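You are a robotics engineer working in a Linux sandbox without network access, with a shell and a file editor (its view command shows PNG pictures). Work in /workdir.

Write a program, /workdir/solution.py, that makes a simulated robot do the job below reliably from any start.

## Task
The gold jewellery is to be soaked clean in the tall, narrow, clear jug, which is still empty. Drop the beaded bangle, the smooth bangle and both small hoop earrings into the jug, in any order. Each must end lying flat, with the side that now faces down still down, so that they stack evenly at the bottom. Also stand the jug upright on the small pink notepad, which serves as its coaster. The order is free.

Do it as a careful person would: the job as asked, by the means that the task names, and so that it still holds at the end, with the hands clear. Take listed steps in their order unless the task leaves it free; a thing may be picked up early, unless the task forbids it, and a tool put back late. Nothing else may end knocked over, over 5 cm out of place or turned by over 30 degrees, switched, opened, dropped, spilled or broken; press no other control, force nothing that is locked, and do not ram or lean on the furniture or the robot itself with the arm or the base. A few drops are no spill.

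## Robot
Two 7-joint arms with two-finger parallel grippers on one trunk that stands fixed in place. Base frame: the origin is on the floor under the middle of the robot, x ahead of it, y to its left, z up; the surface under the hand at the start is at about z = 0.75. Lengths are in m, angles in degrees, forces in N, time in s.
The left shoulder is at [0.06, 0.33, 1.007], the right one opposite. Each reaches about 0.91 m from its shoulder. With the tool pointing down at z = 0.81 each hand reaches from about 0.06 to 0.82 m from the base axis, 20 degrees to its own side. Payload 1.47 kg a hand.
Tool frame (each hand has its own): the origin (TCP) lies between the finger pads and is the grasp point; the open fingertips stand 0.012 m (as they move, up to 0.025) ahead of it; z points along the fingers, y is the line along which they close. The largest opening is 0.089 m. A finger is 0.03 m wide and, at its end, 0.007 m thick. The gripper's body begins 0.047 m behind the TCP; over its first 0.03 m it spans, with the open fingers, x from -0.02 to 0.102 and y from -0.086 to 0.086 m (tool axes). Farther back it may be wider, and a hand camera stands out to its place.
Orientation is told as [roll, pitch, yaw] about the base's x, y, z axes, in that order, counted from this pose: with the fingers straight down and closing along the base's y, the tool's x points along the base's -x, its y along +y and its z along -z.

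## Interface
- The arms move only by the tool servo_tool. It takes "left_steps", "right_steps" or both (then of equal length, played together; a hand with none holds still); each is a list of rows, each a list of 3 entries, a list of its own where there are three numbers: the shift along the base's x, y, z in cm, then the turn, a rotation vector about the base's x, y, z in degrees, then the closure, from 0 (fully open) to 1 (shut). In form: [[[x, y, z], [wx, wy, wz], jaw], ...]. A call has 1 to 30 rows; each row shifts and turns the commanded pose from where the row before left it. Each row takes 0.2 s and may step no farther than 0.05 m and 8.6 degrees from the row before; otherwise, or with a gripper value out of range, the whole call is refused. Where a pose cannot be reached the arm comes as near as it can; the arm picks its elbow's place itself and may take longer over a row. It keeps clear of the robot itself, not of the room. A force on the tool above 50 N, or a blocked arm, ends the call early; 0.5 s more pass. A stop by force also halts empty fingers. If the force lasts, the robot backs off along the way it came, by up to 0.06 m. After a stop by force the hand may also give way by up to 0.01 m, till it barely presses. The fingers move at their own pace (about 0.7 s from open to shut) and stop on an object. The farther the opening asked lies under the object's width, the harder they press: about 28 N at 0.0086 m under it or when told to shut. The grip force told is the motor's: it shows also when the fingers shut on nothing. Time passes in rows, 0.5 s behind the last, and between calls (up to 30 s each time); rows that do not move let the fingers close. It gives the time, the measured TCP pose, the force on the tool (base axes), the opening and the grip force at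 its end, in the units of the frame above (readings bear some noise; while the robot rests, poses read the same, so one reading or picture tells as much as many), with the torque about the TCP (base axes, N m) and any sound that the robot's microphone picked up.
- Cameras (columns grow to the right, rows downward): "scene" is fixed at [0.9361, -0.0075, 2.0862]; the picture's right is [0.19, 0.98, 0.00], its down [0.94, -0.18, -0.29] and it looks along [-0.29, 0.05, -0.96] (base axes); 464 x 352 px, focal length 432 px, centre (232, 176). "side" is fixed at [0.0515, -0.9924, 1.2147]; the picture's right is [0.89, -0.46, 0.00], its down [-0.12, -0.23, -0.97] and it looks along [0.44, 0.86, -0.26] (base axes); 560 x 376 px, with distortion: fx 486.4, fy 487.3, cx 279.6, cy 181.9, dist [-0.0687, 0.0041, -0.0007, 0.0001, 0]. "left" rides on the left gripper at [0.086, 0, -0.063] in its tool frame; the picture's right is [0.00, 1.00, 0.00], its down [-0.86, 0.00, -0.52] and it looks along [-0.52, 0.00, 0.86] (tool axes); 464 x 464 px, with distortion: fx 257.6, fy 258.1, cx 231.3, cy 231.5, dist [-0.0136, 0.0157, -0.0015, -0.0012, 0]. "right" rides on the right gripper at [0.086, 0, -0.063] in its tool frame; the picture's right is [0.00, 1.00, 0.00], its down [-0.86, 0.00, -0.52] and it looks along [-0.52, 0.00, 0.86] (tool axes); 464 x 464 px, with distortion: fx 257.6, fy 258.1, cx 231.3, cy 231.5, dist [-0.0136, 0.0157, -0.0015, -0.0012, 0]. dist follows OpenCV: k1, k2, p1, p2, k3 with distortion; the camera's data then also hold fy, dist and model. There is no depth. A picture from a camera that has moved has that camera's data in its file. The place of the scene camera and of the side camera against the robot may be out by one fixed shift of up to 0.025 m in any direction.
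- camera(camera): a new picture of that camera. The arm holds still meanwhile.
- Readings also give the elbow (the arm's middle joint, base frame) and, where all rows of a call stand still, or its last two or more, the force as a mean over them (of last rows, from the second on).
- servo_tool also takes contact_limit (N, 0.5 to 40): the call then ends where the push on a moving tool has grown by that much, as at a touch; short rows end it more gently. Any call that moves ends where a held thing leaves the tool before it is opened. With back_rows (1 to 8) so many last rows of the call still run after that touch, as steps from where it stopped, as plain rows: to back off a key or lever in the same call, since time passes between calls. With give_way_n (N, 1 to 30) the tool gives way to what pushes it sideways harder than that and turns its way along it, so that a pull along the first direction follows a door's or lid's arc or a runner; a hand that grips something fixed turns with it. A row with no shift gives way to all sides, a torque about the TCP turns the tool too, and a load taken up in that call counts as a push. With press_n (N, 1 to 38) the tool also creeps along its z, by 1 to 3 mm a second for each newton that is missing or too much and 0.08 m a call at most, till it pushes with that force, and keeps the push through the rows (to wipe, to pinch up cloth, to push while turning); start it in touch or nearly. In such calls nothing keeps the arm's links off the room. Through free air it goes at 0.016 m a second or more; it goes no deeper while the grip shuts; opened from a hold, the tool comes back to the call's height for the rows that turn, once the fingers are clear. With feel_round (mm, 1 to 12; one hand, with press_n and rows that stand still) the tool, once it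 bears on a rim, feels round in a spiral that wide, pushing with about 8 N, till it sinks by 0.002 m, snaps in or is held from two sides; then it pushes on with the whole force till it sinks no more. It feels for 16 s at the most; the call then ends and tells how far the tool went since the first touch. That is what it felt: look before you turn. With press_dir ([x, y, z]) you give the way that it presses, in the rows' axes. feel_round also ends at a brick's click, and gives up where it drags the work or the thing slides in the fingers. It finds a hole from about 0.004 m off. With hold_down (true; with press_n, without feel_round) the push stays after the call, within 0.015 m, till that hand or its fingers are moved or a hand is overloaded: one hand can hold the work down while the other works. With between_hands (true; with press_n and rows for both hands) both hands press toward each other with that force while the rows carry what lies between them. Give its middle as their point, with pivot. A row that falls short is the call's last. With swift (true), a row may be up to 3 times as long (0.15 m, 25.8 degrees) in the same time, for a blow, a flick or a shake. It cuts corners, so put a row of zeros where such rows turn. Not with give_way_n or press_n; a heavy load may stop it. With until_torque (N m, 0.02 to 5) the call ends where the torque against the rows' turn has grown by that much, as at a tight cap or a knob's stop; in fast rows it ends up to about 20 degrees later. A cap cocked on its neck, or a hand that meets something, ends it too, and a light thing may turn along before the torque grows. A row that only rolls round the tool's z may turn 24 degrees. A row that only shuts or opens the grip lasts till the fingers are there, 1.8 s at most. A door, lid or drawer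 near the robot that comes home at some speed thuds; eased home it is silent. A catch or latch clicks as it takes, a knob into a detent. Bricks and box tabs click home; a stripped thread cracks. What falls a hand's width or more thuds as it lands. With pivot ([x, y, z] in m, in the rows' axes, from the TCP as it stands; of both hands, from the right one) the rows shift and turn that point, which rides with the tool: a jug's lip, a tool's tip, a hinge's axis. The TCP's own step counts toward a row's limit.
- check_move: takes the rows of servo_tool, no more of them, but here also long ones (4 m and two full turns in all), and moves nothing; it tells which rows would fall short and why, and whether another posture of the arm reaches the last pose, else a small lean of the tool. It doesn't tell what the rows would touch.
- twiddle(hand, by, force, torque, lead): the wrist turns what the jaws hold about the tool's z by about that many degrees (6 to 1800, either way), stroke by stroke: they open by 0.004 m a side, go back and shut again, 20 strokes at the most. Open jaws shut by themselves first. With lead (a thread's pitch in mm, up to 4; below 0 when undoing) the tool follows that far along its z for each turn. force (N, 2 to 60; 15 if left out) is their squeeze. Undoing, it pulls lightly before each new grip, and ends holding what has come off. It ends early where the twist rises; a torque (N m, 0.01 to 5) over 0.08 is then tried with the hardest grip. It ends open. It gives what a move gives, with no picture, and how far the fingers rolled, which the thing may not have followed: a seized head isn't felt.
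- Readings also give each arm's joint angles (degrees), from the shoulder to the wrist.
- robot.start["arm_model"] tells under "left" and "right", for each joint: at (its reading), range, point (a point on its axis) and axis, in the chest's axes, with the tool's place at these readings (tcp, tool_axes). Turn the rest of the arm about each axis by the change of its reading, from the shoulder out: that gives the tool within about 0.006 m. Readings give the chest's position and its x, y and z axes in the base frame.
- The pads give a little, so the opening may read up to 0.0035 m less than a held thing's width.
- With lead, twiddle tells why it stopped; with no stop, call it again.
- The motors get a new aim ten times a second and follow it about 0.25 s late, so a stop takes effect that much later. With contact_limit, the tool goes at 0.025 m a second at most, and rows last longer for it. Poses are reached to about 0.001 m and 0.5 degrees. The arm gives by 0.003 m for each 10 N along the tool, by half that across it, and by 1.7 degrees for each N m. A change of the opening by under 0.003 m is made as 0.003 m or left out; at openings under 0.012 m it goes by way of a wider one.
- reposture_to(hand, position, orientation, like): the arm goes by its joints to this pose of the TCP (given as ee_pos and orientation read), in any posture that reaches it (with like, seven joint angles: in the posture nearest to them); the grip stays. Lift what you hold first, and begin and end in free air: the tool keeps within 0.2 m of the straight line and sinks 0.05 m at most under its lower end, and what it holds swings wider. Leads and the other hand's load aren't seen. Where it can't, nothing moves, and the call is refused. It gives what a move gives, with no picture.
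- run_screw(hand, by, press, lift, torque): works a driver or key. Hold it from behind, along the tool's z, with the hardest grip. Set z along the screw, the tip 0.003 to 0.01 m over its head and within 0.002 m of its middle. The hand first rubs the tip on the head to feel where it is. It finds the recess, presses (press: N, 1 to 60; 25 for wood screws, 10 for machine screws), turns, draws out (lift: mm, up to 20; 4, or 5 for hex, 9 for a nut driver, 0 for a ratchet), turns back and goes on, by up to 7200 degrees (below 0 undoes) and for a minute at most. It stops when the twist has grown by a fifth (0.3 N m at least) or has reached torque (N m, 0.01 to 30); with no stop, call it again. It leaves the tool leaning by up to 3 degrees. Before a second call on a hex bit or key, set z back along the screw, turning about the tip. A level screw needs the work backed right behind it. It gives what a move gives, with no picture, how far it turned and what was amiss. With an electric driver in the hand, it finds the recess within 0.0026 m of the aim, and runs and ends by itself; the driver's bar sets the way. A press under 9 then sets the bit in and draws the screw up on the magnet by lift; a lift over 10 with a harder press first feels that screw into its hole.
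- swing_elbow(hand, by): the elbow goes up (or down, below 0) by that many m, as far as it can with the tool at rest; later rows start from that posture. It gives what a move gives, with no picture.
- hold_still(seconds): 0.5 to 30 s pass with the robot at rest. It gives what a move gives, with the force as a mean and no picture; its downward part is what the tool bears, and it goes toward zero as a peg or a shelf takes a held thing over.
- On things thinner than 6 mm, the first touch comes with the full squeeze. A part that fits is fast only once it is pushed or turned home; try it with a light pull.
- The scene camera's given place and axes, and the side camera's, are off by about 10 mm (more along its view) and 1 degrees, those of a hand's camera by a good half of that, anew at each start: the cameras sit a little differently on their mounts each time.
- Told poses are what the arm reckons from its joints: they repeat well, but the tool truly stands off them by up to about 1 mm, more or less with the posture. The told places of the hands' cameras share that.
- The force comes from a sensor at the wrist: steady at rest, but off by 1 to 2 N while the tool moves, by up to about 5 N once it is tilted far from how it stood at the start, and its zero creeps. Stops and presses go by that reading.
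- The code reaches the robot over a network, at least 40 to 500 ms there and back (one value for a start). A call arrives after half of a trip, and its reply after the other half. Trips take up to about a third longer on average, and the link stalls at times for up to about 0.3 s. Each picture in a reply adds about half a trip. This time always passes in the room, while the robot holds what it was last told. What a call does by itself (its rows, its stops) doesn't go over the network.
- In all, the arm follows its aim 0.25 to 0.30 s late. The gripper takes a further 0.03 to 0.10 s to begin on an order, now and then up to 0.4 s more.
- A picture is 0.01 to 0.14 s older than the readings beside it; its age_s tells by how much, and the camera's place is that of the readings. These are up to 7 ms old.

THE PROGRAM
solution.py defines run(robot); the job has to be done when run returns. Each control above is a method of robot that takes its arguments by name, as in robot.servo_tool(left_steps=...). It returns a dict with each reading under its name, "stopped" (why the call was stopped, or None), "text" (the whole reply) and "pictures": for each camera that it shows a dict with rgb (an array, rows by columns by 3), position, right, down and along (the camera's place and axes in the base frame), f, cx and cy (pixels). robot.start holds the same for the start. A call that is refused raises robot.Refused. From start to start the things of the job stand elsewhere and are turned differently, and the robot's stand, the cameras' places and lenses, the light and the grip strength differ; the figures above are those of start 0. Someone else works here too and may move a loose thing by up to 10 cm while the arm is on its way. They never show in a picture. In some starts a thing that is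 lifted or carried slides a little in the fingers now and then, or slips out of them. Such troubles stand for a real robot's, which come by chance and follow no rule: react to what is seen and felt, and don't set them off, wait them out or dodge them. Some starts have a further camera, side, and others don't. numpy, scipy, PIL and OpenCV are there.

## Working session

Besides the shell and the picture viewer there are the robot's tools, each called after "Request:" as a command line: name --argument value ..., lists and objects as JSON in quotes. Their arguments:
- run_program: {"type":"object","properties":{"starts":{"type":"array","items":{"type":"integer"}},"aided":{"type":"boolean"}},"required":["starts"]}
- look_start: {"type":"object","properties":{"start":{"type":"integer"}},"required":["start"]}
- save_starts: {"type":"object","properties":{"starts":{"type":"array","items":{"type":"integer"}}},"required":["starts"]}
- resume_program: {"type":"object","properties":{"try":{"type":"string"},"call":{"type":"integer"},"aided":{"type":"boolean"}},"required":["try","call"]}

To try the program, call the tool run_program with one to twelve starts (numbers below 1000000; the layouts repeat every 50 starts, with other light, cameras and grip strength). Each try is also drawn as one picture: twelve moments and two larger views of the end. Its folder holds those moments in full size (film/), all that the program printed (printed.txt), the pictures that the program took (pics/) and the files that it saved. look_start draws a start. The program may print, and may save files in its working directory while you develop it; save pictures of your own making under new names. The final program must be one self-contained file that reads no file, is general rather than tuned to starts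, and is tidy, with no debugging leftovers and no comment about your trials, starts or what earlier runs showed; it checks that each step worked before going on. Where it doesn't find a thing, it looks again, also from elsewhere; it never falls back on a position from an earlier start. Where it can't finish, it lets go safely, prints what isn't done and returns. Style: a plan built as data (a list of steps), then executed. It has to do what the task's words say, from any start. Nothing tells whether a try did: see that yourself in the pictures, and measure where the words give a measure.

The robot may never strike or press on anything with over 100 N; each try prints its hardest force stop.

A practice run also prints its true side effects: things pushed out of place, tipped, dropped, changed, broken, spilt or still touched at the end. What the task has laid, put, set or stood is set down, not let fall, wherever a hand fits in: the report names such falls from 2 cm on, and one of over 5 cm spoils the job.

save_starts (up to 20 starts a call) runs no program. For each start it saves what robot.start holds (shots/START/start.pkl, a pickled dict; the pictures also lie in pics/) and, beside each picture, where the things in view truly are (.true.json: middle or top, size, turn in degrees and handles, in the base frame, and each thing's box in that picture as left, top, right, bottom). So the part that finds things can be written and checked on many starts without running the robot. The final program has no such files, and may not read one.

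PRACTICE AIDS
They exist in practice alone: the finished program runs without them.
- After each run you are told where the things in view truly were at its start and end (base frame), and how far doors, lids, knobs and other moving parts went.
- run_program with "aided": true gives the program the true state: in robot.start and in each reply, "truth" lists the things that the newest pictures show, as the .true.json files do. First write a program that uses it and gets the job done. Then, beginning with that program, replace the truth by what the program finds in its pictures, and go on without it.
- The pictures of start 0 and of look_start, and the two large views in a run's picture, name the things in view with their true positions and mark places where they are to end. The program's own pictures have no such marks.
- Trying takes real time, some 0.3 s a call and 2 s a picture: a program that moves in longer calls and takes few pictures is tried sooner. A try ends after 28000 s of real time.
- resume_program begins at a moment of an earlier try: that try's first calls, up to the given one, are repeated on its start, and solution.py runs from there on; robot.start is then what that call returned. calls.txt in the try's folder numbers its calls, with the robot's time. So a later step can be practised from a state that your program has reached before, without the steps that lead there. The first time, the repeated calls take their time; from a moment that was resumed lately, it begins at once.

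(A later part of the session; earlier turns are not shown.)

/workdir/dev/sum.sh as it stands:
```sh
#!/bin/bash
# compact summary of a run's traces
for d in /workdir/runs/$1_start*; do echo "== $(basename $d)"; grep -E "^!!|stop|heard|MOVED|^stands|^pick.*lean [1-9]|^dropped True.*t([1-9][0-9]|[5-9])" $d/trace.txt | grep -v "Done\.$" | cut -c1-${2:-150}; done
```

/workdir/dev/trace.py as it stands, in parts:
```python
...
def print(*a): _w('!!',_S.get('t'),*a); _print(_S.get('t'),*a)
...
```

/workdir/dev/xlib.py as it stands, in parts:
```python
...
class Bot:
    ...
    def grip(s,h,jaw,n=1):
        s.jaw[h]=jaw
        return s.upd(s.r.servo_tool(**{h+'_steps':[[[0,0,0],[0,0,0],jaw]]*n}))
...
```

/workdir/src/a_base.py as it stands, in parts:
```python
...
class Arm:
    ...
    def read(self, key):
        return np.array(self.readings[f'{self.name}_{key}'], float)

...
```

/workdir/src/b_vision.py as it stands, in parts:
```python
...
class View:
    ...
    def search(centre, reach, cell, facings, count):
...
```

Request:
run_program --starts '[18,22,1,9,4,11]' --aided true

```text
start 18: the program ran to its end; ended at 433 s after 243 calls; force stops 0; side effects: none; picture: runs/038_start18/film.png
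truly, at the start (base frame, m): beaded bangle middle [0.672, 0.275, 0.755], turned 0.0 degrees; jug top [0.696, -0.168, 0.758], turned -93.0 degrees; plain bangle middle [0.453, 0.191, 0.753], turned -128.0 degrees; hoop earring middle [0.727, 0.25, 0.752], turned 0.0 degrees; hoop earring middle [0.572, 0.154, 0.752], turned 158.0 degrees; water jug middle [0.695, -0.192, 0.855], turned -93.0 degrees; spiral notepad middle [0.839, -0.008, 0.754], turned -166.0 degrees; trinket dish middle [0.693, 0.365, 0.759], turned 0.0 degrees; scented candle middle [0.818, 0.247, 0.806], turned -40.0 degrees; scented candle middle [0.862, 0.342, 0.806], turned 0.0 degrees
truly, at the end (base frame, m): beaded bangle middle [0.844, -0.009, 0.783], turned 7.0 degrees; jug top [0.843, -0.008, 0.767], turned -132.0 degrees; plain bangle middle [0.843, -0.01, 0.774], turned -128.0 degrees; hoop earring middle [0.865, -0.018, 0.769], turned -13.0 degrees; hoop earring middle [0.821, 0.002, 0.769], turned 157.0 degrees; water jug middle [0.827, -0.026, 0.864], turned -132.0 degrees; spiral notepad middle [0.839, -0.008, 0.754], turned -166.0 degrees; ribbon marker middle [0.405, -0.546, 0.733]; notebook cover middle [0.54, -0.473, 0.757], turned to 0.0 degrees (shut 178.0, open 0.0); green pen middle [0.563, -0.564, 0.763], turned -1.0 degrees
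truly, parts that move: notebook cover turns from 178 (shut) to 0 (open) degrees: 0 at the start, 0 to 0 on the way, 0 at the end
50.1 bring the jug within reach: the jug slipped in the fingers
130.8 drop the first hoop earring into the jug: the hand met something above the hoop earring
209.2 drop the second hoop earring into the jug: the hand met something above the hoop earring
432.8 Done.
['stands True t 427.9 floor 0.759 jug-pad 4,-0 tilt 0 h(22,-10,11)t0 h(-22,10,11)t0 p(-0,-2,16)t0 b(1,-1,25)t0']

start 22: the program ran to its end; ended at 408 s after 229 calls; force stops 0; side effects: none; picture: runs/038_start22/film.png
truly, at the start (base frame, m): beaded bangle middle [0.618, 0.243, 0.755], turned -127.0 degrees; jug top [0.605, 0.052, 0.758], turned -140.0 degrees; plain bangle middle [0.401, 0.278, 0.753], turned -167.0 degrees; hoop earring middle [0.759, 0.022, 0.752], turned -120.0 degrees; hoop earring middle [0.507, 0.304, 0.752], turned 177.0 degrees; water jug middle [0.587, 0.037, 0.855], turned -140.0 degrees; spiral notepad middle [0.834, -0.202, 0.754], turned -179.0 degrees; trinket dish middle [0.643, 0.365, 0.759], turned 0.0 degrees
truly, at the end (base frame, m): beaded bangle middle [0.822, -0.208, 0.781], turned -134.0 degrees; jug top [0.836, -0.202, 0.767], turned -146.0 degrees; plain bangle middle [0.838, -0.198, 0.774], turned -149.0 degrees; hoop earring middle [0.823, -0.223, 0.769], turned -127.0 degrees; hoop earring middle [0.854, -0.176, 0.769], turned 64.0 degrees; water jug middle [0.816, -0.216, 0.864], turned -146.0 degrees; spiral notepad middle [0.834, -0.202, 0.754], turned -179.0 degrees; notebook cover middle [0.49, -0.473, 0.757], turned to 0.0 degrees (shut 178.0, open 0.0); ribbon marker middle [0.355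, -0.546, 0.733]; green pen middle [0.513, -0.564, 0.763], turned -1.0 degrees; open notebook middle [0.49, -0.625, 0.755], turned 0.0 degrees
truly, parts that move: notebook cover turns from 178 (shut) to 0 (open) degrees: 0 at the start, 0 to 0 on the way, 0 at the end; jewellery box lid turns from 0 (shut) to 105 (open) degrees: -0 at the start, -0 to -0 on the way, -0 at the end
49.0 bring the jug within reach: the jug slipped in the fingers
284.5 drop the smooth bangle into the jug: the left arm fell short: stopped in row 4 (left hand): the held thing left the tool; the commanded pose is now the measured one
408.0 Done.
['stands True t 404.0 floor 0.759 jug-pad 2,-1 tilt 0 h(-13,-20,11)t0 h(18,27,11)t0 p(2,5,16)t0 b(-14,-5,23)t12']

start 1: the program ran to its end; ended at 306 s after 172 calls; force stops 0; side effects: none; picture: runs/038_start1/film.png
truly, at the start (base frame, m): beaded bangle middle [0.472, 0.325, 0.755], turned 0.0 degrees; jug top [0.373, 0.094, 0.758], turned -45.0 degrees; plain bangle middle [0.29, 0.368, 0.753], turned -144.0 degrees; hoop earring middle [0.397, 0.224, 0.752], turned -83.0 degrees; hoop earring middle [0.236, 0.148, 0.752], turned 139.0 degrees; water jug middle [0.39, 0.077, 0.855], turned -45.0 degrees; spiral notepad middle [0.78, 0.109, 0.754], turned 30.0 degrees; trinket dish middle [0.493, 0.415, 0.759], turned 0.0 degrees; scented candle middle [0.618, 0.297, 0.806], turned -40.0 degrees; scented candle middle [0.662, 0.392, 0.806], turned 0.0 degrees
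truly, at the end (base frame, m): beaded bangle middle [0.783, 0.112, 0.781], turned -1.0 degrees; jug top [0.781, 0.113, 0.767], turned -124.0 degrees; plain bangle middle [0.773, 0.1, 0.774], turned -140.0 degrees; hoop earring middle [0.779, 0.079, 0.769], turned -78.0 degrees; hoop earring middle [0.788, 0.143, 0.769], turned 89.0 degrees; water jug middle [0.767, 0.093, 0.864], turned -124.0 degrees; spiral notepad middle [0.78, 0.109, 0.754], turned 30.0 degrees; green pen middle [0.363, -0.514, 0.763], turned -1.0 degrees; notebook cover middle [0.34, -0.423, 0.757], turned to 0.0 degrees (shut 178.0, open 0.0); open notebook middle [0.34, -0.575, 0.755], turned 0.0 degrees; jewellery box lid middle [0.569, -0.6, 0.804], turned to -0.0 degrees (shut 0.0, open 105.0); ribbon marker middle [0.205, -0.496, 0.733]
truly, parts that move: notebook cover turns from 178 (shut) to 0 (open) degrees: 0 at the start, 0 to 0 on the way, 0 at the end; jewellery box lid turns from 0 (shut) to 105 (open) degrees: -0 at the start, -0 to -0 on the way, -0 at the end
305.5 Done.
['stands True t 301.1 floor 0.759 jug-pad 0,4 tilt 0 h(-1,-34,11)t0 h(8,30,11)t0 p(-7,-13,16)t180 b(3,-1,23)t8']

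start 9: the program ran to its end; ended at 236 s after 155 calls; force stops 0; side effects: none; picture: runs/038_start9/film.png
truly, at the start (base frame, m): beaded bangle middle [0.622, 0.325, 0.755], turned 0.0 degrees; jug top [0.492, 0.051, 0.758], turned -51.0 degrees; plain bangle middle [0.497, 0.313, 0.753], turned 34.0 degrees; hoop earring middle [0.677, 0.3, 0.752], turned 0.0 degrees; hoop earring middle [0.534, 0.221, 0.752], turned -133.0 degrees; water jug middle [0.507, 0.032, 0.855], turned -51.0 degrees; spiral notepad middle [0.807, -0.033, 0.754], turned -55.0 degrees; notebook cover middle [0.49, -0.423, 0.757], turned to 0.0 degrees (shut 178.0, open 0.0)
truly, at the end (base frame, m): beaded bangle middle [0.811, -0.03, 0.783], turned -93.0 degrees; jug top [0.812, -0.034, 0.767], turned -135.0 degrees; plain bangle middle [0.81, -0.025, 0.774], turned -56.0 degrees; hoop earring middle [0.825, -0.057, 0.769], turned -67.0 degrees; hoop earring middle [0.801, -0.004, 0.769], turned 117.0 degrees; water jug middle [0.795, -0.051, 0.864], turned -135.0 degrees; spiral notepad middle [0.807, -0.033, 0.754], turned -55.0 degrees; ribbon marker middle [0.355, -0.496, 0.733]; green pen middle [0.513, -0.514, 0.763], turned -1.0 degrees; notebook cover middle [0.49, -0.423, 0.757], turned to 0.0 degrees (shut 178.0, open 0.0); open notebook middle [0.49, -0.575, 0.755], turned 0.0 degrees
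truly, parts that move: notebook cover turns from 178 (shut) to 0 (open) degrees: 0 at the start, 0 to 0 on the way, 0 at the end
236.4 Done.
['stands True t 232.9 floor 0.759 jug-pad 5,-1 tilt 0 h(13,-23,11)t0 h(-11,30,11)t0 p(-2,9,16)t0 b(-1,4,25)t2']

start 4: the program ran to its end; ended at 262 s after 169 calls; force stops 0; side effects: none; picture: runs/038_start4/film.png
truly, at the start (base frame, m): beaded bangle middle [0.602, 0.222, 0.755], turned -176.0 degrees; plain bangle middle [0.479, 0.2, 0.753], turned 45.0 degrees; hoop earring middle [0.677, 0.25, 0.752], turned 0.0 degrees; hoop earring middle [0.374, 0.231, 0.752], turned -43.0 degrees; water jug middle [0.635, 0.045, 0.855], turned -175.0 degrees; spiral notepad middle [0.897, -0.124, 0.754], turned -101.0 degrees; trinket dish middle [0.643, 0.365, 0.759], turned 0.0 degrees; scented candle middle [0.768, 0.247, 0.806], turned -40.0 degrees; scented candle middle [0.812, 0.342, 0.806], turned 0.0 degrees; round tray middle [0.825, 0.288, 0.757], turned 0.0 degrees
truly, at the end (base frame, m): beaded bangle middle [0.899, -0.124, 0.783], turned 180.0 degrees; jug top [0.899, -0.124, 0.767], turned -141.0 degrees; plain bangle middle [0.9, -0.124, 0.774], turned 41.0 degrees; hoop earring middle [0.926, -0.124, 0.769], turned -4.0 degrees; hoop earring middle [0.873, -0.124, 0.769], turned -178.0 degrees; water jug middle [0.88, -0.139, 0.864], turned -141.0 degrees; spiral notepad middle [0.897, -0.124, 0.754], turned -101.0 degrees; notebook cover middle [0.49, -0.473, 0.757], turned to 0.0 degrees (shut 178.0, open 0.0); ribbon marker middle [0.355, -0.546, 0.733]; green pen middle [0.513, -0.564, 0.763], turned -1.0 degrees; open notebook middle [0.49, -0.625, 0.755], turned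 0.0 degrees
truly, parts that move: notebook cover turns from 178 (shut) to 0 (open) degrees: 0 at the start, 0 to 0 on the way, 0 at the end
262.0 Done.
['stands True t 258.5 floor 0.759 jug-pad 2,0 tilt 0 h(27,-0,11)t0 h(-26,-0,11)t0 p(1,-0,16)t0 b(0,-0,25)t0']

start 11: the program ran to its end; ended at 388 s after 234 calls; force stops 0; side effects: none; picture: runs/038_start11/film.png
truly, at the start (base frame, m): beaded bangle middle [0.558, 0.197, 0.755], turned 83.0 degrees; jug top [0.611, -0.17, 0.758], turned 177.0 degrees; plain bangle middle [0.564, 0.08, 0.753], turned 117.0 degrees; hoop earring middle [0.653, 0.204, 0.752], turned 139.0 degrees; hoop earring middle [0.389, -0.027, 0.752], turned -125.0 degrees; water jug middle [0.587, -0.169, 0.855], turned 177.0 degrees; spiral notepad middle [0.869, 0.088, 0.754], turned -20.0 degrees; trinket dish middle [0.643, 0.365, 0.759], turned 0.0 degrees; scented candle middle [0.768, 0.247, 0.806], turned -40.0 degrees; scented candle middle [0.812, 0.342, 0.806], turned 0.0 degrees; round tray middle [0.825, 0.288, 0.757], turned 0.0 degrees; scented candle middle [0.865, 0.268, 0.8], turned -75.0 degrees
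truly, at the end (base frame, m): beaded bangle middle [0.867, 0.09, 0.783], turned 94.0 degrees; jug top [0.866, 0.091, 0.767], turned -128.0 degrees; plain bangle middle [0.866, 0.091, 0.774], turned 126.0 degrees; hoop earring middle [0.84, 0.08, 0.769], turned -159.0 degrees; hoop earring middle [0.891, 0.104, 0.769], turned 29.0 degrees; water jug middle [0.851, 0.072, 0.864], turned -128.0 degrees; spiral notepad middle [0.869, 0.088, 0.754], turned -20.0 degrees; notebook cover middle [0.49, -0.473, 0.757], turned to 0.0 degrees (shut 178.0, open 0.0); ribbon marker middle [0.355, -0.546, 0.733]; green pen middle [0.513, -0.564, 0.763], turned -1.0 degrees; open notebook middle [0.49, -0.625, 0.755], turned 0.0 degrees
truly, parts that move: notebook cover turns from 178 (shut) to 0 (open) degrees: 0 at the start, 0 to 0 on the way, 0 at the end
98.2 drop the first hoop earring into the jug: the jug has moved
388.0 Done.
['stands True t 383.4 floor 0.759 jug-pad -3,3 tilt 0 h(-26,-11,11)t0 h(25,13,11)t0 p(0,0,16)t0 b(1,-1,25)t0']
```

```bash
cd /workdir; dev/sum.sh 038 190; echo; grep -A12 "pick smooth" runs/038_start1/trace.txt | cut -c1-170; grep -A22 "pick smooth" runs/038_start22/trace.txt | cut -c1-170 | head -36
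```

```text
== 038_start1
   stop 133.0 left stopped in row 1 (left hand): the held thing left the tool; the comman [0.2346 0.1485 0.7746]
pick smooth bangle [0.286 0.372] left side -120 lean 6 cost 0.631 t 148.1
dropped True t 191.3 h(1,-33,2)t0 h(4,31,2)t0 p(-6,-13,7)t180
dropped True t 232.3 h(1,-33,2)t0 h(4,31,2)t0 p(-6,-13,7)t180 b(3,0,14)t8
stands True t 301.1 floor 0.759 jug-pad 0,4 tilt 0 h(-1,-34,11)t0 h(8,30,11)t0 p(-7,-13,16)t180 b(3,-1,23)t8
== 038_start11
!! 98.2 drop the first hoop earring into the jug: the jug has moved
stands True t 383.4 floor 0.759 jug-pad -3,3 tilt 0 h(-26,-11,11)t0 h(25,13,11)t0 p(0,0,16)t0 b(1,-1,25)t0
== 038_start18
  carry stop 45.7 [ 0.6297 -0.1474  0.9785] [-2.1  1.1  1.7] [-0.05  0.07  0.  ] 0.0081 5 [0.664, -0.175, 0.859] stopped in row 7 (right hand): the force on the tool changed by as much as wa
!! 50.1 bring the jug within reach: the jug slipped in the fingers
!! 130.8 drop the first hoop earring into the jug: the hand met something above the hoop earring
!! 209.2 drop the second hoop earring into the jug: the hand met something above the hoop earring
pick hoop earring [0.728 0.251] left side 20 lean 52 cost 0.611 t 235.7
stands True t 427.9 floor 0.759 jug-pad 4,-0 tilt 0 h(22,-10,11)t0 h(-22,10,11)t0 p(-0,-2,16)t0 b(1,-1,25)t0
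== 038_start22
!! 49.0 bring the jug within reach: the jug slipped in the fingers
pick hoop earring [0.759 0.022] left side -80 lean 32 cost 0.777 t 118.7
   stop 243.5 left stopped in row 1 (left hand): the held thing left the tool; the comman [0.3996 0.2776 0.7696]
   stop 273.2 left stopped in row 4 (left hand): the held thing left the tool; the comman [ 0.5282 -0.0803  0.9819]
   heard 273.2 heard: thud [ 0.5282 -0.0803  0.9819]
!! 284.5 drop the smooth bangle into the jug: the left arm fell short: stopped in row 4 (left hand): the held thing left the tool; the commanded pose is now the measured one
dropped True t 335.0 h(-10,-23,2)t0 h(12,29,2)t0 p(1,4,7)t0 b(-13,-9,14)t11
stands True t 404.0 floor 0.759 jug-pad 2,-1 tilt 0 h(-13,-20,11)t0 h(18,27,11)t0 p(2,5,16)t0 b(-14,-5,23)t12
== 038_start4
stands True t 258.5 floor 0.759 jug-pad 2,0 tilt 0 h(27,-0,11)t0 h(-26,-0,11)t0 p(1,-0,16)t0 b(0,-0,25)t0
== 038_start9
   stop 87.9 left stopped in row 1 (left hand): the held thing left the tool; the comman [0.5325 0.2194 0.7744]
stands True t 232.9 floor 0.759 jug-pad 5,-1 tilt 0 h(13,-23,11)t0 h(-11,30,11)t0 p(-2,9,16)t0 b(-1,4,25)t2

pick smooth bangle [0.286 0.372] left side -120 lean 6 cost 0.631 t 148.1
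  sight ba -0,0 seen -1,1  tilt 0 sm q1.00 
  sight ba -1,1 seen -1,1  tilt 0 sm q1.00 
  touch -7,-5,3 /10 F [0.1 0.2 0.9] tq [ 0.03  0.04 -0.01]
  grip 63.6/27.7 76.4/0.0 66.4/27.7 66.4/2.5 z 0.7711 Fz 1.7
  held t 178.9 F 2.4 off 1,1,0 err -0,1,0 true tilt 1 from jug -224,344,-193
  held t 183.8 F 2.4 off -0,1,-0 err -1,2,-0 true tilt 0 from jug 0,-2,38
  held t 185.9 F 2.2 off 0,1,0 err -1,1,0 true tilt 0 from jug 1,0,5
  jug left [0.511 0.025] err 1,0 0 q1.00 gold 2208
dropped True t 191.3 h(1,-33,2)t0 h(4,31,2)t0 p(-6,-13,7)t180
pick beaded bangle [0.472 0.326] left side -140 lean 0 cost 0.104 t 191.3
  sight ba -0,1 seen 0,0  tilt 0 be q1.00 
  sight ba -0,1 seen -0,1  tilt 0 be q0.99 
pick smooth bangle [0.4   0.278] left side -10 lean 0 cost 0.000 t 207.4
  sight ba -1,0 seen -1,0  tilt 0 sm q1.00 
  sight ba -1,0 seen -1,1  tilt 0 sm q1.00 
  touch -2,-7,6 /10 F [-0.2 -0.7  0.6] tq [0.08 0.   0.02]
   stop 243.5 left stopped in row 1 (left hand): the held thing left the tool; the comman [0.3996 0.2776 0.7696]
  grip 63.2/25.4 76.5/0.1 66.3/25.8 66.3/1.6 66.0/9.4 71.7/0.1 66.0/0.9 67.7/0.1 63.2/4.9 63.2/24.6 76.5/0.1 66.3/26.0 66.0/16.9 z 0.7699 Fz 0.2
  held t 265.3 F 25.7 off 3,-0,-0 err -0,1,1 true tilt 0 from jug -130,358,-193
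  held t 271.1 F 25.6 off 2,-0,0 err -1,1,0 true tilt 0 from jug 2,1,38
   stop 273.2 left stopped in row 4 (left hand): the held thing left the tool; the comman [ 0.5282 -0.0803  0.9819]
   heard 273.2 heard: thud [ 0.5282 -0.0803  0.9819]
  touch 1,-11,45 /10 F [ 0.3 -0.5  0.3] tq [0.08 0.03 0.01]
!! 284.5 drop the smooth bangle into the jug: the left arm fell short: stopped in row 4 (left hand): the held thing left the tool; the commanded pose is now the measured 
  jug left [ 0.531 -0.08 ] err -1,0 0 q1.00 gold 2330
dropped True t 288.9 h(-11,-24,2)t0 h(9,25,2)t0 p(-3,0,7)t0
pick beaded bangle [0.617 0.243] left side -170 lean 0 cost 0.234 t 288.9
  sight ba -1,0 seen -1,1  tilt 0 be q1.00 
  sight ba -0,1 seen 1,1  tilt 0 be q0.97 
  touch 9,-8,27 /10 F [ 1.1 -0.3  0.6] tq [0.06 0.12 0.  ]
  grip 76.8/25.6 76.8/0.8 76.8/2.0 z 0.7672 Fz 1.8
  held t 318.2 F 2.3 off -1,1,-0 err 2,2,-1 true tilt 0 from jug 86,323,-190
  held t 323.4 F 1.8 off -0,2,-0 err -0,2,0 true tilt 0 from jug -3,1,40
  held t 326.4 F 1.9 off -0,1,-0 err 0,1,0 true tilt 0 from jug -4,-2,8
  held t 328.3 F 1.8 off -1,1,-0 err 0,1,0 true tilt 0 from jug -3,-2,7
```

```bash
cd /workdir && ls runs | awk -F_ '{print $1}' | uniq -c | tr '\n' ' '; echo; for d in runs/0{2[5-9],3[0-9]}_start*; do [ -f $d/trace.txt ] || continue; python3 - "$d" <<'EOF'
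import sys,re
d=sys.argv[1]; L=open(d+'/trace.txt').read().split('\n'); pick=grip=held=''
for l in L:
    if l.startswith('pick'): pick=l
    if l.startswith('  grip'): grip=l
    if l.startswith('  held'): held=l
    if l.startswith('dropped True') and 'smooth' in pick:
        m=re.search(r'side (\S+) lean (\S+)',pick)
        print(d[5:],m and m.groups(),[g for g in grip.split() if '/' in g][-1:],re.sub(r'held t \S+','',held)[:75],'|',' '.join(l.split()[4:]))
EOF
done | cut -c1-200
```

```text
      1 003       1 004       1 005       1 006       1 007       3 008       5 009       1 010       1 011       1 012       1 013       1 014       1 015       1 016       1 017       1 018       1 019       2 020       2 021       2 022       8 023       5 024      12 025       4 026      12 027       4 028       4 029       1 030      12 031       1 032       6 033       2 034       4 035       4 036       4 037       6 038 
030_start0 ('0', '0') ['63.2/2.2']    tilt 0.0 off -0,-1,0 err -0,0,1 true tilt 0 from jug 3,1,5 | h(20,17,2)t0 h(-18,-19,2)t0 p(3,1,7)t0
031_start1 ('-30', '-10') ['63.2/2.3']    tilt -0.9 off -0,-0,0 err 0,-0,-0 true tilt 1 from jug 1,0,6 | h(3,-33,2)t0 h(-0,28,2)t0 p(3,1,7)t0
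031_start11 ('-30', '0') ['66.2/1.9']    tilt 0.2 off -0,2,0 err -2,-2,1 true tilt 0 from jug 3,-1,4 | h(-16,17,2)t0 p(3,-2,5)t4
031_start12 ('0', '0') ['67.3/2.2']    tilt -0.2 off 0,-0,-0 err -1,0,-0 true tilt 0 from jug 1,0,6 | h(20,19,2)t0 h(-16,-19,2)t0 p(1,0,7)t0
031_start17 ('-15', '0') ['67.0/1.5']    tilt -0.5 off -0,0,0 err -1,-1,-0 true tilt 0 from jug 2,-0,5 | h(10,-19,2)t0 h(-17,31,2)t0 p(6,-14,3)t180
031_start18 ('0', '0') ['67.6/3.1']    tilt -0.2 off -0,-0,0 err 0,-0,1 true tilt 0 from jug 1,1,5 | p(1,-0,3)t0
031_start22 ('0', '0') ['63.2/2.6']    tilt -0.2 off -4,-0,-0 err -2,1,1 true tilt 0 from jug 2,0,5 | h(34,3,2)t0 h(-25,0,2)t0 p(2,0,7)t0
031_start25 ('0', '0') ['63.2/1.8']    tilt 0.1 off -0,-1,-0 err -1,1,1 true tilt 0 from jug -0,-0,5 | h(-27,3,2)t0 p(1,-0,5)t5
031_start3 ('0', '0') ['63.1/1.8']    tilt 0.8 off 1,0,0 err 2,-0,1 true tilt 0 from jug 0,-0,4 | h(-29,-4,2)t0 h(33,8,2)t0 p(0,-0,7)t0
031_start31 ('-60', '0') ['63.2/1.8']    tilt -0.7 off -2,1,0 err -2,1,0 true tilt 0 from jug 2,-2,5 | p(2,-2,3)t0
031_start34 ('-0', '-10') ['67.5/1.8']    tilt -0.2 off 1,-0,-0 err -1,-0,0 true tilt 0 from jug 16,5,5 | h(-26,-6,2)t0 p(12,-5,5)t176
031_start4 ('-15', '0') ['63.4/1.8']    tilt -0.6 off -2,-0,-0 err -1,0,0 true tilt 0 from jug 3,-1,5 | h(8,20,2)t0 p(9,1,5)t5
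036_start18 ('20', '0') ['66.0/2.9']    F 2.4 off -1,0,0 err 1,0,0 true tilt 0 from jug 0,-0,5 | h(-33,-9,2)t0 p(2,-0,5)t4
036_start22 ('0', '0') ['66.3/2.3']    F 2.0 off -0,-0,-0 err -0,0,1 true tilt 0 from jug -0,2,4 | h(-31,3,2)t0 p(1,2,5)t4
036_start34 ('170', '12') ['67.8/2.2']    F 2.4 off 1,0,0 err -2,-0,0 true tilt 0 from jug 1,1,4 | h(-32,-7,2)t0 h(25,3,2)t0 p(1,1,7)t0
037_start18 ('-20', '0') ['66.4/2.6']    F 2.9 off 1,-0,-0 err -1,0,0 true tilt 0 from jug 2,1,6 | p(2,1,3)t0
037_start22 ('-10', '0') ['66.3/2.1']    F 1.8 off 1,-0,0 err -0,0,1 true tilt 0 from jug -0,0,4 | h(-15,-25,2)t0 h(17,27,2)t0 p(-0,0,7)t0
037_start31 ('-120', '0') ['66.1/1.8']    F 1.9 off -1,2,0 err -2,1,0 true tilt 0 from jug 0,-2,5 | h(-21,27,2)t0 h(13,-19,2)t0 p(0,-2,7)t0
037_start7 ('150', '12') ['63.7/2.1']    F 2.4 off 0,-0,0 err 0,0,1 true tilt 0 from jug 0,-0,6 | h(7,-28,2)t0 h(-10,28,2)t0 p(1,-0,7)t0
038_start1 ('-120', '6') ['66.4/2.5']    F 2.2 off 0,1,0 err -1,1,0 true tilt 0 from jug 1,0,5 | h(1,-33,2)t0 h(4,31,2)t0 p(-6,-13,7)t180
038_start11 ('-30', '0') ['66.2/2.5']    F 1.6 off 0,1,-0 err -1,-1,-0 true tilt 0 from jug 1,-1,5 | h(-27,-9,2)t0 h(27,9,2)t0 p(1,-1,7)t0
038_start18 ('-20', '0') ['66.4/2.1']    F 1.9 off -2,-0,-0 err -0,-0,0 true tilt 0 from jug 1,-1,5 | h(22,-10,2)t0 h(-22,11,2)t0 p(1,-1,7)t0
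038_start22 ('-10', '0') ['66.0/16.9']    F 25.6 off 2,-0,0 err -1,1,0 true tilt 0 from jug 2,1,38 | h(-11,-24,2)t0 h(9,25,2)t0 p(-3,0,7)t0
038_start4 ('-20', '0') ['66.3/2.5']    F 2.6 off -3,0,0 err -1,-0,-0 true tilt 0 from jug 0,-0,5 | h(26,5,2)t0 h(-26,-5,2)t0 p(0,-0,7)t0
038_start9 ('0', '0') ['66.8/2.1']    F 1.7 off -0,1,0 err -2,-1,0 true tilt 0 from jug 0,0,5 | h(26,9,2)t0 h(-28,-11,2)t0 p(-7,-4,7)t0
```

```bash
cd /workdir && ls dev; ls runs/02[0-6]_* -d | tr '\n' ' '; python3 -c "import mujoco" 2>&1; python3 -c "import pybullet" 2>&1; which gcc g++ cc; python3 -c "import numba" 2>&1
```

```text
drop.py
drop2.py
e1.py
e10.py
e11.py
e12.py
e13.py
e14.py
e15.py
e16.py
e17.py
e2.py
e3.py
e4.py
e5.py
e6.py
e7.py
e8.py
e9.py
f1.py
f2.py
hull.py
jug1.py
jug2.py
lk.py
mj1.py
mj2.py
mj3.py
mj4.py
p1.py
p2.py
p3.py
sum.sh
t1.py
t2.py
trace.py
v1.py
v2.py
v3.py
v4.py
vis.py
w1.py
w2.py
w3.py
w4.py
w5.py
w6.py
x_drop.py
xlib.py
xs.py
runs/020_start27 runs/020_start69 runs/021_start27 runs/021_start77 runs/022_start127 runs/022_start177 runs/023_start227 runs/023_start277 runs/023_start327 runs/023_start377 runs/023_start427 runs/023_start477 runs/023_start527 runs/023_start577 runs/024_start177 runs/024_start277 runs/024_start327 runs/024_start477 runs/024_start527 runs/025_start127 runs/025_start177 runs/025_start227 runs/025_start277 runs/025_start327 runs/025_start377 runs/025_start427 runs/025_start477 runs/025_start527 runs/025_start577 runs/025_start627 runs/025_start677 runs/026_start27 runs/026_start427 runs/026_start527 runs/026_start577 Traceback (most recent call last):
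  File "<string>", line 1, in <module>
    import pybullet
ModuleNotFoundError: No module named 'pybullet'
Traceback (most recent call last):
  File "<string>", line 1, in <module>
    import numba
ModuleNotFoundError: No module named 'numba'which: no gcc in (/usr/local/sbin:/usr/local/bin:/usr/sbin:/usr/bin:/sbin:/bin)
which: no g++ in (/usr/local/sbin:/usr/local/bin:/usr/sbin:/usr/bin:/sbin:/bin)
which: no cc in (/usr/local/sbin:/usr/local/bin:/usr/sbin:/usr/bin:/sbin:/bin)
```

```bash
cd /workdir && cat dev/mj4.py | head -90; echo ----; head -60 dev/mj1.py; echo ----; cat dev/xs.py | head -70; ls -la --time-style=full-iso dev/mj*.py dev/x*.py dev/drop*.py | cut -c30-
```

```text
import mujoco,numpy as np
from scipy.spatial.transform import Rotation as Rot
def ring(kind):
    r,t,m,a={'h':(.0157,.0023,.004,np.linspace(37,323,7)),'p':(.0307,.0033,.02,np.arange(9)*45),'b':(.0332,.0054,.03,np.arange(9)*45)}[kind]
    a=np.radians(a); P=np.c_[np.cos(a),np.sin(a),0*a]*r
    return '<body><freejoint/>'+''.join(f'<geom type="capsule" size="{t}" fromto="{" ".join(map(str,np.r_[P[i],P[i+1]]))}" mass="{m/(len(a)-1)}"/>' for i in range(len(a)-1))+'</body>'
TH={'h':.0023,'p':.0033,'b':.0054}
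def model(kinds,dt,solref,cone,floor,mu=.6,solimp='.9 .95 .001',condim=3):
    if floor=='box': fl='<geom type="box" size=".4 .8 .015" pos="0.1 .2 -.015"/>'
    else: fl='<geom type="cylinder" size=".056 .004" pos="0 0 -.004"/>'+''.join(f'<geom type="box" size=".002 .012 .1" pos="{.054*np.cos(a)} {.054*np.sin(a)} .1" euler="0 0 {np.degrees(a)}"/>' for a in np.arange(16)*np.pi/8)
    return mujoco.MjModel.from_xml_string(f'<mujoco><option timestep="{dt}" cone="{cone}" impratio="{10 if cone=="elliptic" else 1}" integrator="implicitfast"/><default><geom solref="{solref}" solimp="{solimp}" friction="{mu}" condim="{condim}"/></default><worldbody>{fl}{"".join(map(ring,kinds))}</worldbody></mujoco>')
def put(d,i,pos,yaw,tilt=(0,0),w=(0,0)):
    d.qpos[7*i:7*i+3]=pos; d.qpos[7*i+3:7*i+7]=Rot.from_euler('zxy',[yaw,*tilt],degrees=True).as_quat()[[3,0,1,2]]; d.qvel[6*i:6*i+6]=[0,0,0,*w,0]
def state(d,i): return d.qpos[7*i:7*i+3].copy(),np.degrees(np.arccos(np.clip(Rot.from_quat(d.qpos[7*i+np.array([4,5,6,3])]).as_matrix()[2,2],-1,1)))
if __name__=='__main__':
  rng=np.random.default_rng(0)
  for dt,sr in [(.002,'.004 1'),(.002,'.006 1'),(.002,'.01 1'),(.001,'.004 1'),(.001,'.002 1'),(.004,'.008 1'),(.0025,'.005 1')]:
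    for cone in ['elliptic','pyramidal']:
      line=f'{dt} {sr} {cone[:3]}'
      for fl in ['box','jug']:
        for k in 'hpb':
            m=model(k,dt,sr,cone,fl); R=[]
            for n in range(30):
                d=mujoco.MjData(m); put(d,0,[0,0,.21+TH[k]+rng.uniform(-.002,.002)],rng.uniform(0,360),rng.normal(size=2)*.5); mujoco.mj_step(m,d,int(1/dt)); p,t=state(d,0); R.append((np.hypot(*p[:2])*1000,t>90))
            R=np.array(R); line+=f' | {fl[0]}{k} wild {np.mean(R[:,0]>4):.2f} med {np.median(R[:,0]):.0f} flip {R[:,1].mean():.2f}'
      print(line)
----
import mujoco,numpy as np
from scipy.spatial.transform import Rotation as Rot
print(mujoco.__version__)
def model(dt,solref,cone,N,mu=.6,solimp='.9 .95 .001',floor='box',condim=3):
    a=np.radians(np.linspace(37,323,N+1)); P=np.c_[np.cos(a),np.sin(a),0*a]*.0168
    g=''.join(f'<geom type="capsule" size=".0023" fromto="{" ".join(map(str,np.r_[P[i],P[i+1]]))}" mass="{.004/N}"/>' for i in range(N))
    fl='<geom type="box" size=".4 .8 .015" pos="0.1 .2 -.015"/>' if floor=='box' else '<geom type="cylinder" size=".3 .004" pos="0 0 -.004"/>'
    return mujoco.MjModel.from_xml_string(f'<mujoco><option timestep="{dt}" cone="{cone}" impratio="{10 if cone=="elliptic" else 1}" integrator="implicitfast"/><default><geom solref="{solref}" solimp="{solimp}" friction="{mu} .005 .0001" condim="{condim}"/></default><worldbody>{fl}<body pos="0 0 .1"><freejoint/>{g}</body></worldbody></mujoco>')
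def drop(m,h,w=0,tilt=0,rng=np.random):
    d=mujoco.MjData(m); d.qpos[2]=h+.0023+rng.uniform(-.002,.002); q=Rot.from_euler('xyz',[rng.normal()*.3,tilt+rng.normal()*.3,0],degrees=True).as_quat(); d.qpos[3:]=q[[3,0,1,2]]; d.qvel[4]=w
    mujoco.mj_step(m,d,int(1.5/m.opt.timestep)); z=Rot.from_quat(d.qpos[[4,5,6,3]]).as_matrix()[2,2]
    return f"({d.qpos[0]*1000:.0f},{d.qpos[1]*1000:.0f})"+('F' if z<0 else '')
if __name__=='__main__':
  for dt,sr in [(.002,'.004 1'),(.002,'.01 1'),(.001,'.004 1'),(.004,'.008 1')]:
    for cone in ['elliptic','pyramidal']:
        m=model(dt,sr,cone,6)
        print(dt,sr,cone)
        for w in [0,-5,-15,-25,15]:
            print('  w',w,' | '.join(' '.join(drop(m,h,w) for k in range(3)) for h in [.07,.165,.49]))
----
import sys,glob,re,collections
D=collections.defaultdict(list)
for r in sys.argv[1:]:
    for f in glob.glob(f'runs/{r}_start*/out.txt'):
        for l in open(f): D[l[0]].append(l[2:].strip())
for v,L in sorted(D.items()):
    def big(l):
        m=re.search(r'd(-?\d+),(-?\d+)',l); return not m or 'LOST' in l or 'FLIP' in l or (int(m[1])**2+int(m[2])**2)>12
    bad=[l for l in L if big(l)]; good=[l for l in L if not big(l)]
    print(v,len(bad),'of',len(L),'|'.join(sorted(bad)),'\n   good:',' '.join(sorted(re.sub(r'w(\S+) F(\S+) (g\S+)?.*',r'\1\3' if v=='E' else r'\1',l) for l in good)))
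 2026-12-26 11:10:03.689820348 +0000 dev/drop.py
 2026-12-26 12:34:37.572061789 +0000 dev/drop2.py
 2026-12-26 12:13:55.518422302 +0000 dev/mj1.py
 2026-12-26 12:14:13.232274038 +0000 dev/mj2.py
 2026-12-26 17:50:12.681510746 +0000 dev/mj3.py
 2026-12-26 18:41:29.477510746 +0000 dev/mj4.py
 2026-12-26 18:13:23.316246230 +0000 dev/x_drop.py
 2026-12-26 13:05:37.376112125 +0000 dev/xlib.py
 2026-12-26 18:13:23.317552794 +0000 dev/xs.py
```

```bash
cd /workdir && cat dev/x_drop.py; for r in 032 033 034 035; do echo "-- $r"; python3 dev/xs.py $r | cut -c1-420; done; cat dev/mj3.py | cut -c1-260
```

```text
# ---- experiment: repeated drops on the bare table
COUNT=48
def _get(r,name,near):
    t=r['truth']; t=t['things'] if isinstance(t,dict) else t
    c=[u for u in t if u['name']==name]
    return min(c,key=lambda u:apart(u['centre'],near)) if c else None
def run(robot):
    job=Job(robot); arm=job.left; job.park(job.right)
    import random; rnd=random.Random(int(robot.start['left_ee_pos'][0]*1e4))
    pad=_get(robot.start,'spiral notepad',[0,0])['centre']; KIND=(BEADED,'beaded bangle') if pad[0]<.90 else (EARRING,'hoop earring'); VARIANTS='B' if KIND[0] is BEADED else 'E'
    kind,name=KIND; spot=np.array([.50,.02,0]); out=[]
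    p=Thing(kind,np.array(_get(robot.start,name,spot)['centre']))
    def T():
        u=_get(arm.readings,name,spot)
        if u is None or (k and apart(u['centre'],spot)>.12):
            arm.go(np.array([.45,.02,1.15]),tool_axes(0,25)); job.cameras.look(arm); u=_get(arm.readings,name,spot)
        return u
    arm.swing(at_height(p.centre,1.0),tool_axes(-30)); job.cameras.look(arm); k=0
    for k in range(COUNT):
        v=VARIANTS[k%len(VARIANTS)]; inside=v in 'IJ'; u=T(); p.centre=np.array(u['centre'])
        axes=tool_axes(rnd.uniform(-100,60)); pick=Pick(0,arm,axes,.012 if inside else min(OPEN,2*kind.outer+.012)); g=pick.tcp(p,pick.opening)
        arm.opening=pick.opening; arm.swing(at_height(g,.95),axes); arm.follow([(g+.03*UP,axes),(g+.003*UP,axes)],pace=.045); arm.feel_to(g-.006*UP,3,.002)
        if inside:
            arm.go(arm.position+UP*.0007,axes); w=arm.jaws(.045)
            if v=='J':
                under=.0008
                for _ in range(3):
                    arm.jaws(w-.005); arm.jaws(w+under)
                    if 1.5<=abs(arm.read('finger_force'))<=10: break
                    if abs(arm.read('finger_force'))<4: under+=.0002
        else:
            growth=tip_ahead(2*kind.outer-.002)-tip_ahead(pick.opening); arm.go(arm.position+UP*(growth-.0007),axes)
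            w=arm.jaws(0); under=.0008
            if v=='S':
                for _ in range(3):
                    if .0645<w<.0671: break
                    arm.jaws(w+.008); axes=turn((12 if w<.065 else 14)*UP)@axes; arm.go(arm.position,axes); w=arm.jaws(0)
            for _ in range(6):
                arm.jaws(w+.005); arm.jaws(w-under)
                if 1.8<=arm.read('finger_force')<=4: break
                under+=.00015 if arm.read('finger_force')<4 else -.0001
        try:
            arm.follow([(arm.position+.016*UP,axes),(at_height(spot,.982),axes)],.045)
        except StepFailed:
            out.append(v+' slip'); arm.load(); continue
        if k==0: job.cameras.look(arm)
        b=T(); F=float(arm.read('finger_force')); w=arm.width; below=arm.position[2]-b['centre'][2]
        arm.jaws(.012 if inside else OPEN); a=T()
        d=(np.array(a['centre'])-b['centre'])@axes*1000
        out.append(f"{v} w{w*1000:.1f} F{F:.1f} g{wrap(b['yaw']-bearing(axes[:,0])):.0f} e{(tip_ahead(w)-below)*1000:.0f} t{min(b['tilt'],180-b['tilt'])} d{d[0]:.0f},{d[1]:.0f} y{wrap(a['yaw']-b['yaw']):.0f}{' FLIP' if abs(a['tilt']-b['tilt'])>90 else ''}{' LOST' if d[2]<150 else ''}")
        open('out.txt','w').write('\n'.join(out)+'\n')
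-- 032
-- 033
A 3 of 23 w63.2 F18.0 e2.6 t0 d11,-11 y-1|w67.3 F0.6 e2.3 t0 d3,-20 y-1|w67.9 F2.8 e3.0 t0 d2,-7 y-3 
   good: 63.2 63.3 63.3 63.4 63.4 64.8 65.1 65.1 65.7 66.0 66.0 66.0 66.6 66.9 67.0 67.3 67.5 67.5 67.6 68.1
B 6 of 23 w63.2 F2.0 e2.6 t1 d-2,17 y-6|w63.3 F2.2 e2.3 t0 d-66,-22 y38 FLIP|w63.3 F3.1 e2.8 t0 d21,-3 y10|w67.5 F2.6 e2.3 t0 d5,11 y2|w67.5 F3.0 e3.1 t0 d2,-25 y-1|w67.9 F2.6 e2.7 t0 d44,54 y7 FLIP 
   good: 63.3 63.5 64.5 65.1 65.1 65.5 65.9 65.9 66.3 66.7 66.8 67.3 67.5 67.6 67.8 68.1 68.1
C 10 of 22 w62.9 F16.9 e4.8 t5 d0,44 y45 FLIP|w63.2 F17.7 e4.3 t3 d0,-17 y0|w63.3 F18.1 e1.2 t0 d-10,22 y2|w63.3 F18.4 e4.5 t3 d-1,-52 y45 FLIP|w63.3 F18.6 e2.5 t0 d-12,11 y-3|w63.4 F18.4 e2.7 t0 d-11,22 y-15|w64.9 F17.1 e2.8 t0 d-10,-8 y12|w66.9 F17.6 e1.7 t0 d-2,16 y-14|w67.2 F17.1 e2.5 t0 d4,18 y96 FLIP|w67.6 F17.0 e2.0 t0 d-3,-2 y6 
   good: 63.3 63.3 63.3 63.4 63.4 66.3 67.2 67.5 67.5 67.9 67.9 68.0
D 2 of 17 w63.4 F6.4 e2.7 t0 d-1,7 y1|w67.6 F2.6 e2.7 t1 d-11,60 y130 FLIP 
   good: 63.2 63.3 63.3 63.3 63.4 65.9 66.0 66.7 67.2 67.2 67.3 67.5 67.5 67.6 68.1
-- 034
A 4 of 16 w63.3 F2.5 e3 t0 d14,19 y3|w63.3 F3.0 e3 t0 d-23,-30 y-14|w66.0 F0.1 e-208 t0 d0,0 y0 LOST|w67.6 F2.7 e2 t1 d4,0 y7 
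   good: 63.3 64.8 65.5 65.5 66.0 66.7 67.2 67.6 67.6 67.9 68.1 68.1
I 15 of 16 w44.3 F0.1 e-204 t0 d0,0 y0 LOST|w44.4 F0.0 e-204 t0 d0,0 y0 LOST|w44.9 F0.1 e-205 t0 d0,0 y0 LOST|w45.3 F0.1 e2 t1 d-36,16 y-137 FLIP|w45.5 F0.0 e3 t0 d-1,30 y-2|w45.5 F0.1 e2 t1 d22,11 y-31 FLIP|w46.0 F0.0 e3 t1 d22,49 y-136 FLIP|w46.5 F0.0 e3 t4 d22,-10 y-99 FLIP|w46.5 F0.1 e2 t1 d-71,-12 y-38 FLIP|w46.5 F0.1 e2 t2 d-75,-4 y-45|w46.5 F0.1 e2 t4 d11,-22 y-39 FLIP|w46.5 F0.1 e3 t0 d9,10 y2|w46.5 F0.1 e3 t
   good: 45.5
J 15 of 15 w46.5 F0.2 e-202 t0 d0,0 y0 LOST|w46.7 F0.0 e-202 t0 d0,0 y0 LOST|w46.7 F0.0 e-203 t0 d0,0 y0 LOST|w46.7 F0.0 e-204 t0 d0,0 y0 LOST|w46.7 F0.1 e-204 t0 d0,0 y0 LOST|w46.7 F0.1 e-205 t0 d0,0 y0 LOST|w47.1 F0.0 e-202 t0 d0,0 y0 LOST|w47.1 F0.0 e-202 t0 d0,0 y0 LOST|w47.1 F0.0 e-206 t0 d0,0 y0 LOST|w47.1 F0.1 e-202 t0 d0,0 y0 LOST|w47.1 F0.1 e-202 t0 d0,0 y0 LOST|w47.6 F0.0 e-202 t0 d0,0 y0 LOST|w47.6 F0.0 e-
   good: 
S 2 of 15 slip|w66.0 F0.1 e-209 t0 d0,0 y0 LOST 
   good: 64.9 65.1 65.1 65.5 65.5 65.5 65.5 65.5 65.7 66.0 66.7 66.7 66.7
-- 035
B 9 of 96 w72.0 F0.1 g-67 e-209 t0 d0,0 y0 LOST|w72.5 F1.5 g20 e5 t0 d-13,-14 y3|w74.1 F2.3 g-118 e5 t1 d14,5 y6|w74.7 F3.1 g-31 e5 t0 d-3,2 y5|w75.2 F2.0 g-122 e5 t0 d-18,-54 y-86 FLIP|w75.2 F2.8 g12 e6 t0 d2,-3 y4|w76.5 F2.2 g5 e5 t0 d-2,-10 y2|w76.7 F2.1 g-87 e5 t0 d-2,-17 y1|w76.7 F2.3 g-44 e6 t1 d-18,1 y0 
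   good: 72.0 72.0 72.0 72.0 72.0 72.0 72.0 72.5 72.7 72.9 73.2 73.5 73.5 73.5 73.6 73.6 74.0 74.0 74.1 74.1 74.1 74.1 74.1 74.1 74.3 74.5 74.5 74.5 74.7 74.7 74.7 75.2 75.2 75.5 75.5 75.5 75.5 75.5 75.5 75.7 75.7 75.9 75.9 75.9 75.9 75.9 76.0 76.0 76.0 76.0 76.0 76.4 76.4 76.4 76.4 76.4 76.5 76.5 76.7 76.7 76.7 76.7 76.7 76.7 76.7 76.7 76.7 76.7 76.7 76.7 76.7 76.7 76.7 76.8 76.8 76.8 76.8 76.8 76.8 76.8 76.8 76.8 7
E 68 of 68 slip|w32.0 F1.8 g-90 e1 t0 d0,13 y161 FLIP|w32.0 F1.8 g-90 e2 t0 d23,-1 y-132|w32.0 F2.1 g90 e2 t0 d1,-21 y-166 FLIP|w32.0 F2.2 g91 e2 t0 d-30,-41 y76|w32.0 F2.4 g90 e2 t0 d3,-66 y-4|w32.0 F2.5 g89 e2 t0 d42,-2 y-8 FLIP|w32.0 F2.6 g90 e2 t0 d-13,4 y103 FLIP|w32.0 F5.1 g-91 e2 t0 d2,84 y6|w33.9 F0.1 g48 e-200 t0 d0,0 y0 LOST|w34.8 F2.6 g77 e2 t0 d0,-10 y-142 FLIP|w34.9 F1.1 g104 e2 t0 d32,-68 y-61|w35.2 F1.
   good: 
import mujoco,numpy as np,sys
from scipy.spatial.transform import Rotation as Rot
def model(dt,solref,mass=.015,mu=1.,condim=4,noslip=0,solimp='.95 .99 .001',imp=10):
    a=np.radians(np.arange(9)*45); P=np.c_[np.cos(a),np.sin(a),0*a]*.0307
    g=''.join(f'<geom type="capsule" size=".0033" fromto="{" ".join(map(str,np.r_[P[i],P[i+1]]))}" mass="{mass/8}"/>' for i in range(8))
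    f=''.join(f'<body pos="0 {s*.036} .2095"><joint name="j{k}" type="slide" axis="0 {s*.9} .44" armature="2" damping="100"/><geom type="box" size=".015 .002 .0095" mass=".05" friction="{mu} .01" condim="{condim}" priority="1" solref="{solref}" solimp="{solimp
    return mujoco.MjModel.from_xml_string(f'<mujoco><option timestep="{dt}" cone="elliptic" impratio="{imp}" noslip_iterations="{noslip}" integrator="implicitfast"/><default><geom solref="{solref}" friction=".6"/></default><worldbody><geom type="box" size=".4 
def trial(m,yaw,F,rng):
    d=mujoco.MjData(m); half=.0307*np.cos(np.radians(yaw))+.0033; q0=(half-.034)/.9; d.qpos[:2]=q0
    d.qpos[2:5]=[rng.normal()*.001,0,.2+.44*q0+rng.uniform(.002,.003)]; q=Rot.from_euler('zxy',[yaw,rng.normal()*.3,rng.normal()*.5],degrees=True).as_quat(); d.qpos[5:]=q[[3,0,1,2]]
    dt=m.opt.timestep; c=q0-F/6000*.9; d.ctrl[:]=c; m.opt.gravity[2]=0; mujoco.mj_step(m,d,int(.1/dt)); m.opt.gravity[2]=-9.81; mujoco.mj_step(m,d,int(.2/dt)); w=None
    for i in range(int(.9/dt)):
        d.ctrl[:]=c+min(.01,.07*i*dt); mujoco.mj_step(m,d)
        if w is None and d.qpos[4]<.1: w=d.qvel[5:7].copy()
    z=Rot.from_quat(d.qpos[[6,7,8,5]]).as_matrix()[2,2]
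    return f"{np.linalg.norm(w) if w is not None else -1:.1f}/{np.hypot(*d.qpos[2:4])*1000:.0f}"+('F' if z<0 else '')
rng=np.random.default_rng(0)
for dt,sr,ns in [(.002,'.004 1',0),(.002,'.004 1',3),(.001,'.004 1',0),(.004,'.008 1',0)]:
    m=model(dt,sr,noslip=ns); print(dt,sr,ns)
    for F in (2,18):
        print('  F',F,' | '.join(f'{yaw}: '+' '.join(trial(m,yaw,F,rng) for k in range(6)) for yaw in (3,15,22.5)))
```

```bash
cd /workdir && time python3 dev/mj4.py 2>&1 | sed 's/wild //g; s/med //g; s/flip //g'
```

```text
0.002 .004 1 ell | bh 0.00 0 0.00 | bp 0.00 0 0.00 | bb 0.00 0 0.00 | jh 0.00 0 0.00 | jp 0.00 0 0.00 | jb 0.00 0 0.00
0.002 .004 1 pyr | bh 0.00 0 0.00 | bp 0.00 0 0.00 | bb 0.00 0 0.00 | jh 0.00 0 0.00 | jp 0.00 0 0.00 | jb 0.00 0 0.00
0.002 .006 1 ell | bh 0.00 0 0.00 | bp 0.00 0 0.00 | bb 0.00 0 0.00 | jh 0.00 0 0.00 | jp 0.00 0 0.00 | jb 0.00 0 0.00
0.002 .006 1 pyr | bh 0.00 0 0.00 | bp 0.00 0 0.00 | bb 0.00 0 0.00 | jh 0.00 0 0.00 | jp 0.00 0 0.00 | jb 0.00 0 0.00
0.002 .01 1 ell | bh 0.00 0 0.00 | bp 0.00 0 0.00 | bb 0.00 0 0.00 | jh 0.17 0 0.10 | jp 0.00 0 0.00 | jb 0.00 0 0.00
0.002 .01 1 pyr | bh 0.00 0 0.00 | bp 0.00 0 0.00 | bb 0.00 0 0.00 | jh 0.20 1 0.17 | jp 0.00 0 0.00 | jb 0.00 0 0.00
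0.001 .004 1 ell | bh 0.00 0 0.00 | bp 0.00 0 0.00 | bb 0.00 0 0.00 | jh 0.00 0 0.00 | jp 0.00 0 0.00 | jb 0.00 0 0.00
0.001 .004 1 pyr | bh 0.00 0 0.00 | bp 0.00 0 0.00 | bb 0.00 0 0.00 | jh 0.00 0 0.00 | jp 0.00 0 0.00 | jb 0.00 0 0.00
0.001 .002 1 ell | bh 0.00 0 0.00 | bp 0.00 0 0.00 | bb 0.00 0 0.00 | jh 0.00 0 0.00 | jp 0.00 0 0.00 | jb 0.00 0 0.00
0.001 .002 1 pyr | bh 0.03 0 0.00 | bp 0.00 0 0.00 | bb 0.00 0 0.00 | jh 0.00 0 0.00 | jp 0.00 0 0.00 | jb 0.00 0 0.00
0.004 .008 1 ell | bh 0.00 0 0.00 | bp 0.00 0 0.00 | bb 0.00 0 0.00 | jh 0.00 0 0.00 | jp 0.00 0 0.00 | jb 0.00 0 0.00
0.004 .008 1 pyr | bh 0.00 0 0.00 | bp 0.00 0 0.00 | bb 0.00 0 0.00 | jh 0.00 0 0.00 | jp 0.00 0 0.00 | jb 0.00 0 0.00
0.0025 .005 1 ell | bh 0.00 0 0.00 | bp 0.00 0 0.00 | bb 0.00 0 0.00 | jh 0.00 0 0.00 | jp 0.00 0 0.00 | jb 0.00 0 0.00
0.0025 .005 1 pyr | bh 0.00 0 0.00 | bp 0.00 0 0.00 | bb 0.00 0 0.00 | jh 0.00 0 0.00 | jp 0.00 0 0.00 | jb 0.00 0 0.00
real	1m1.129s
user	1m0.936s
sys	0m0.291s
```

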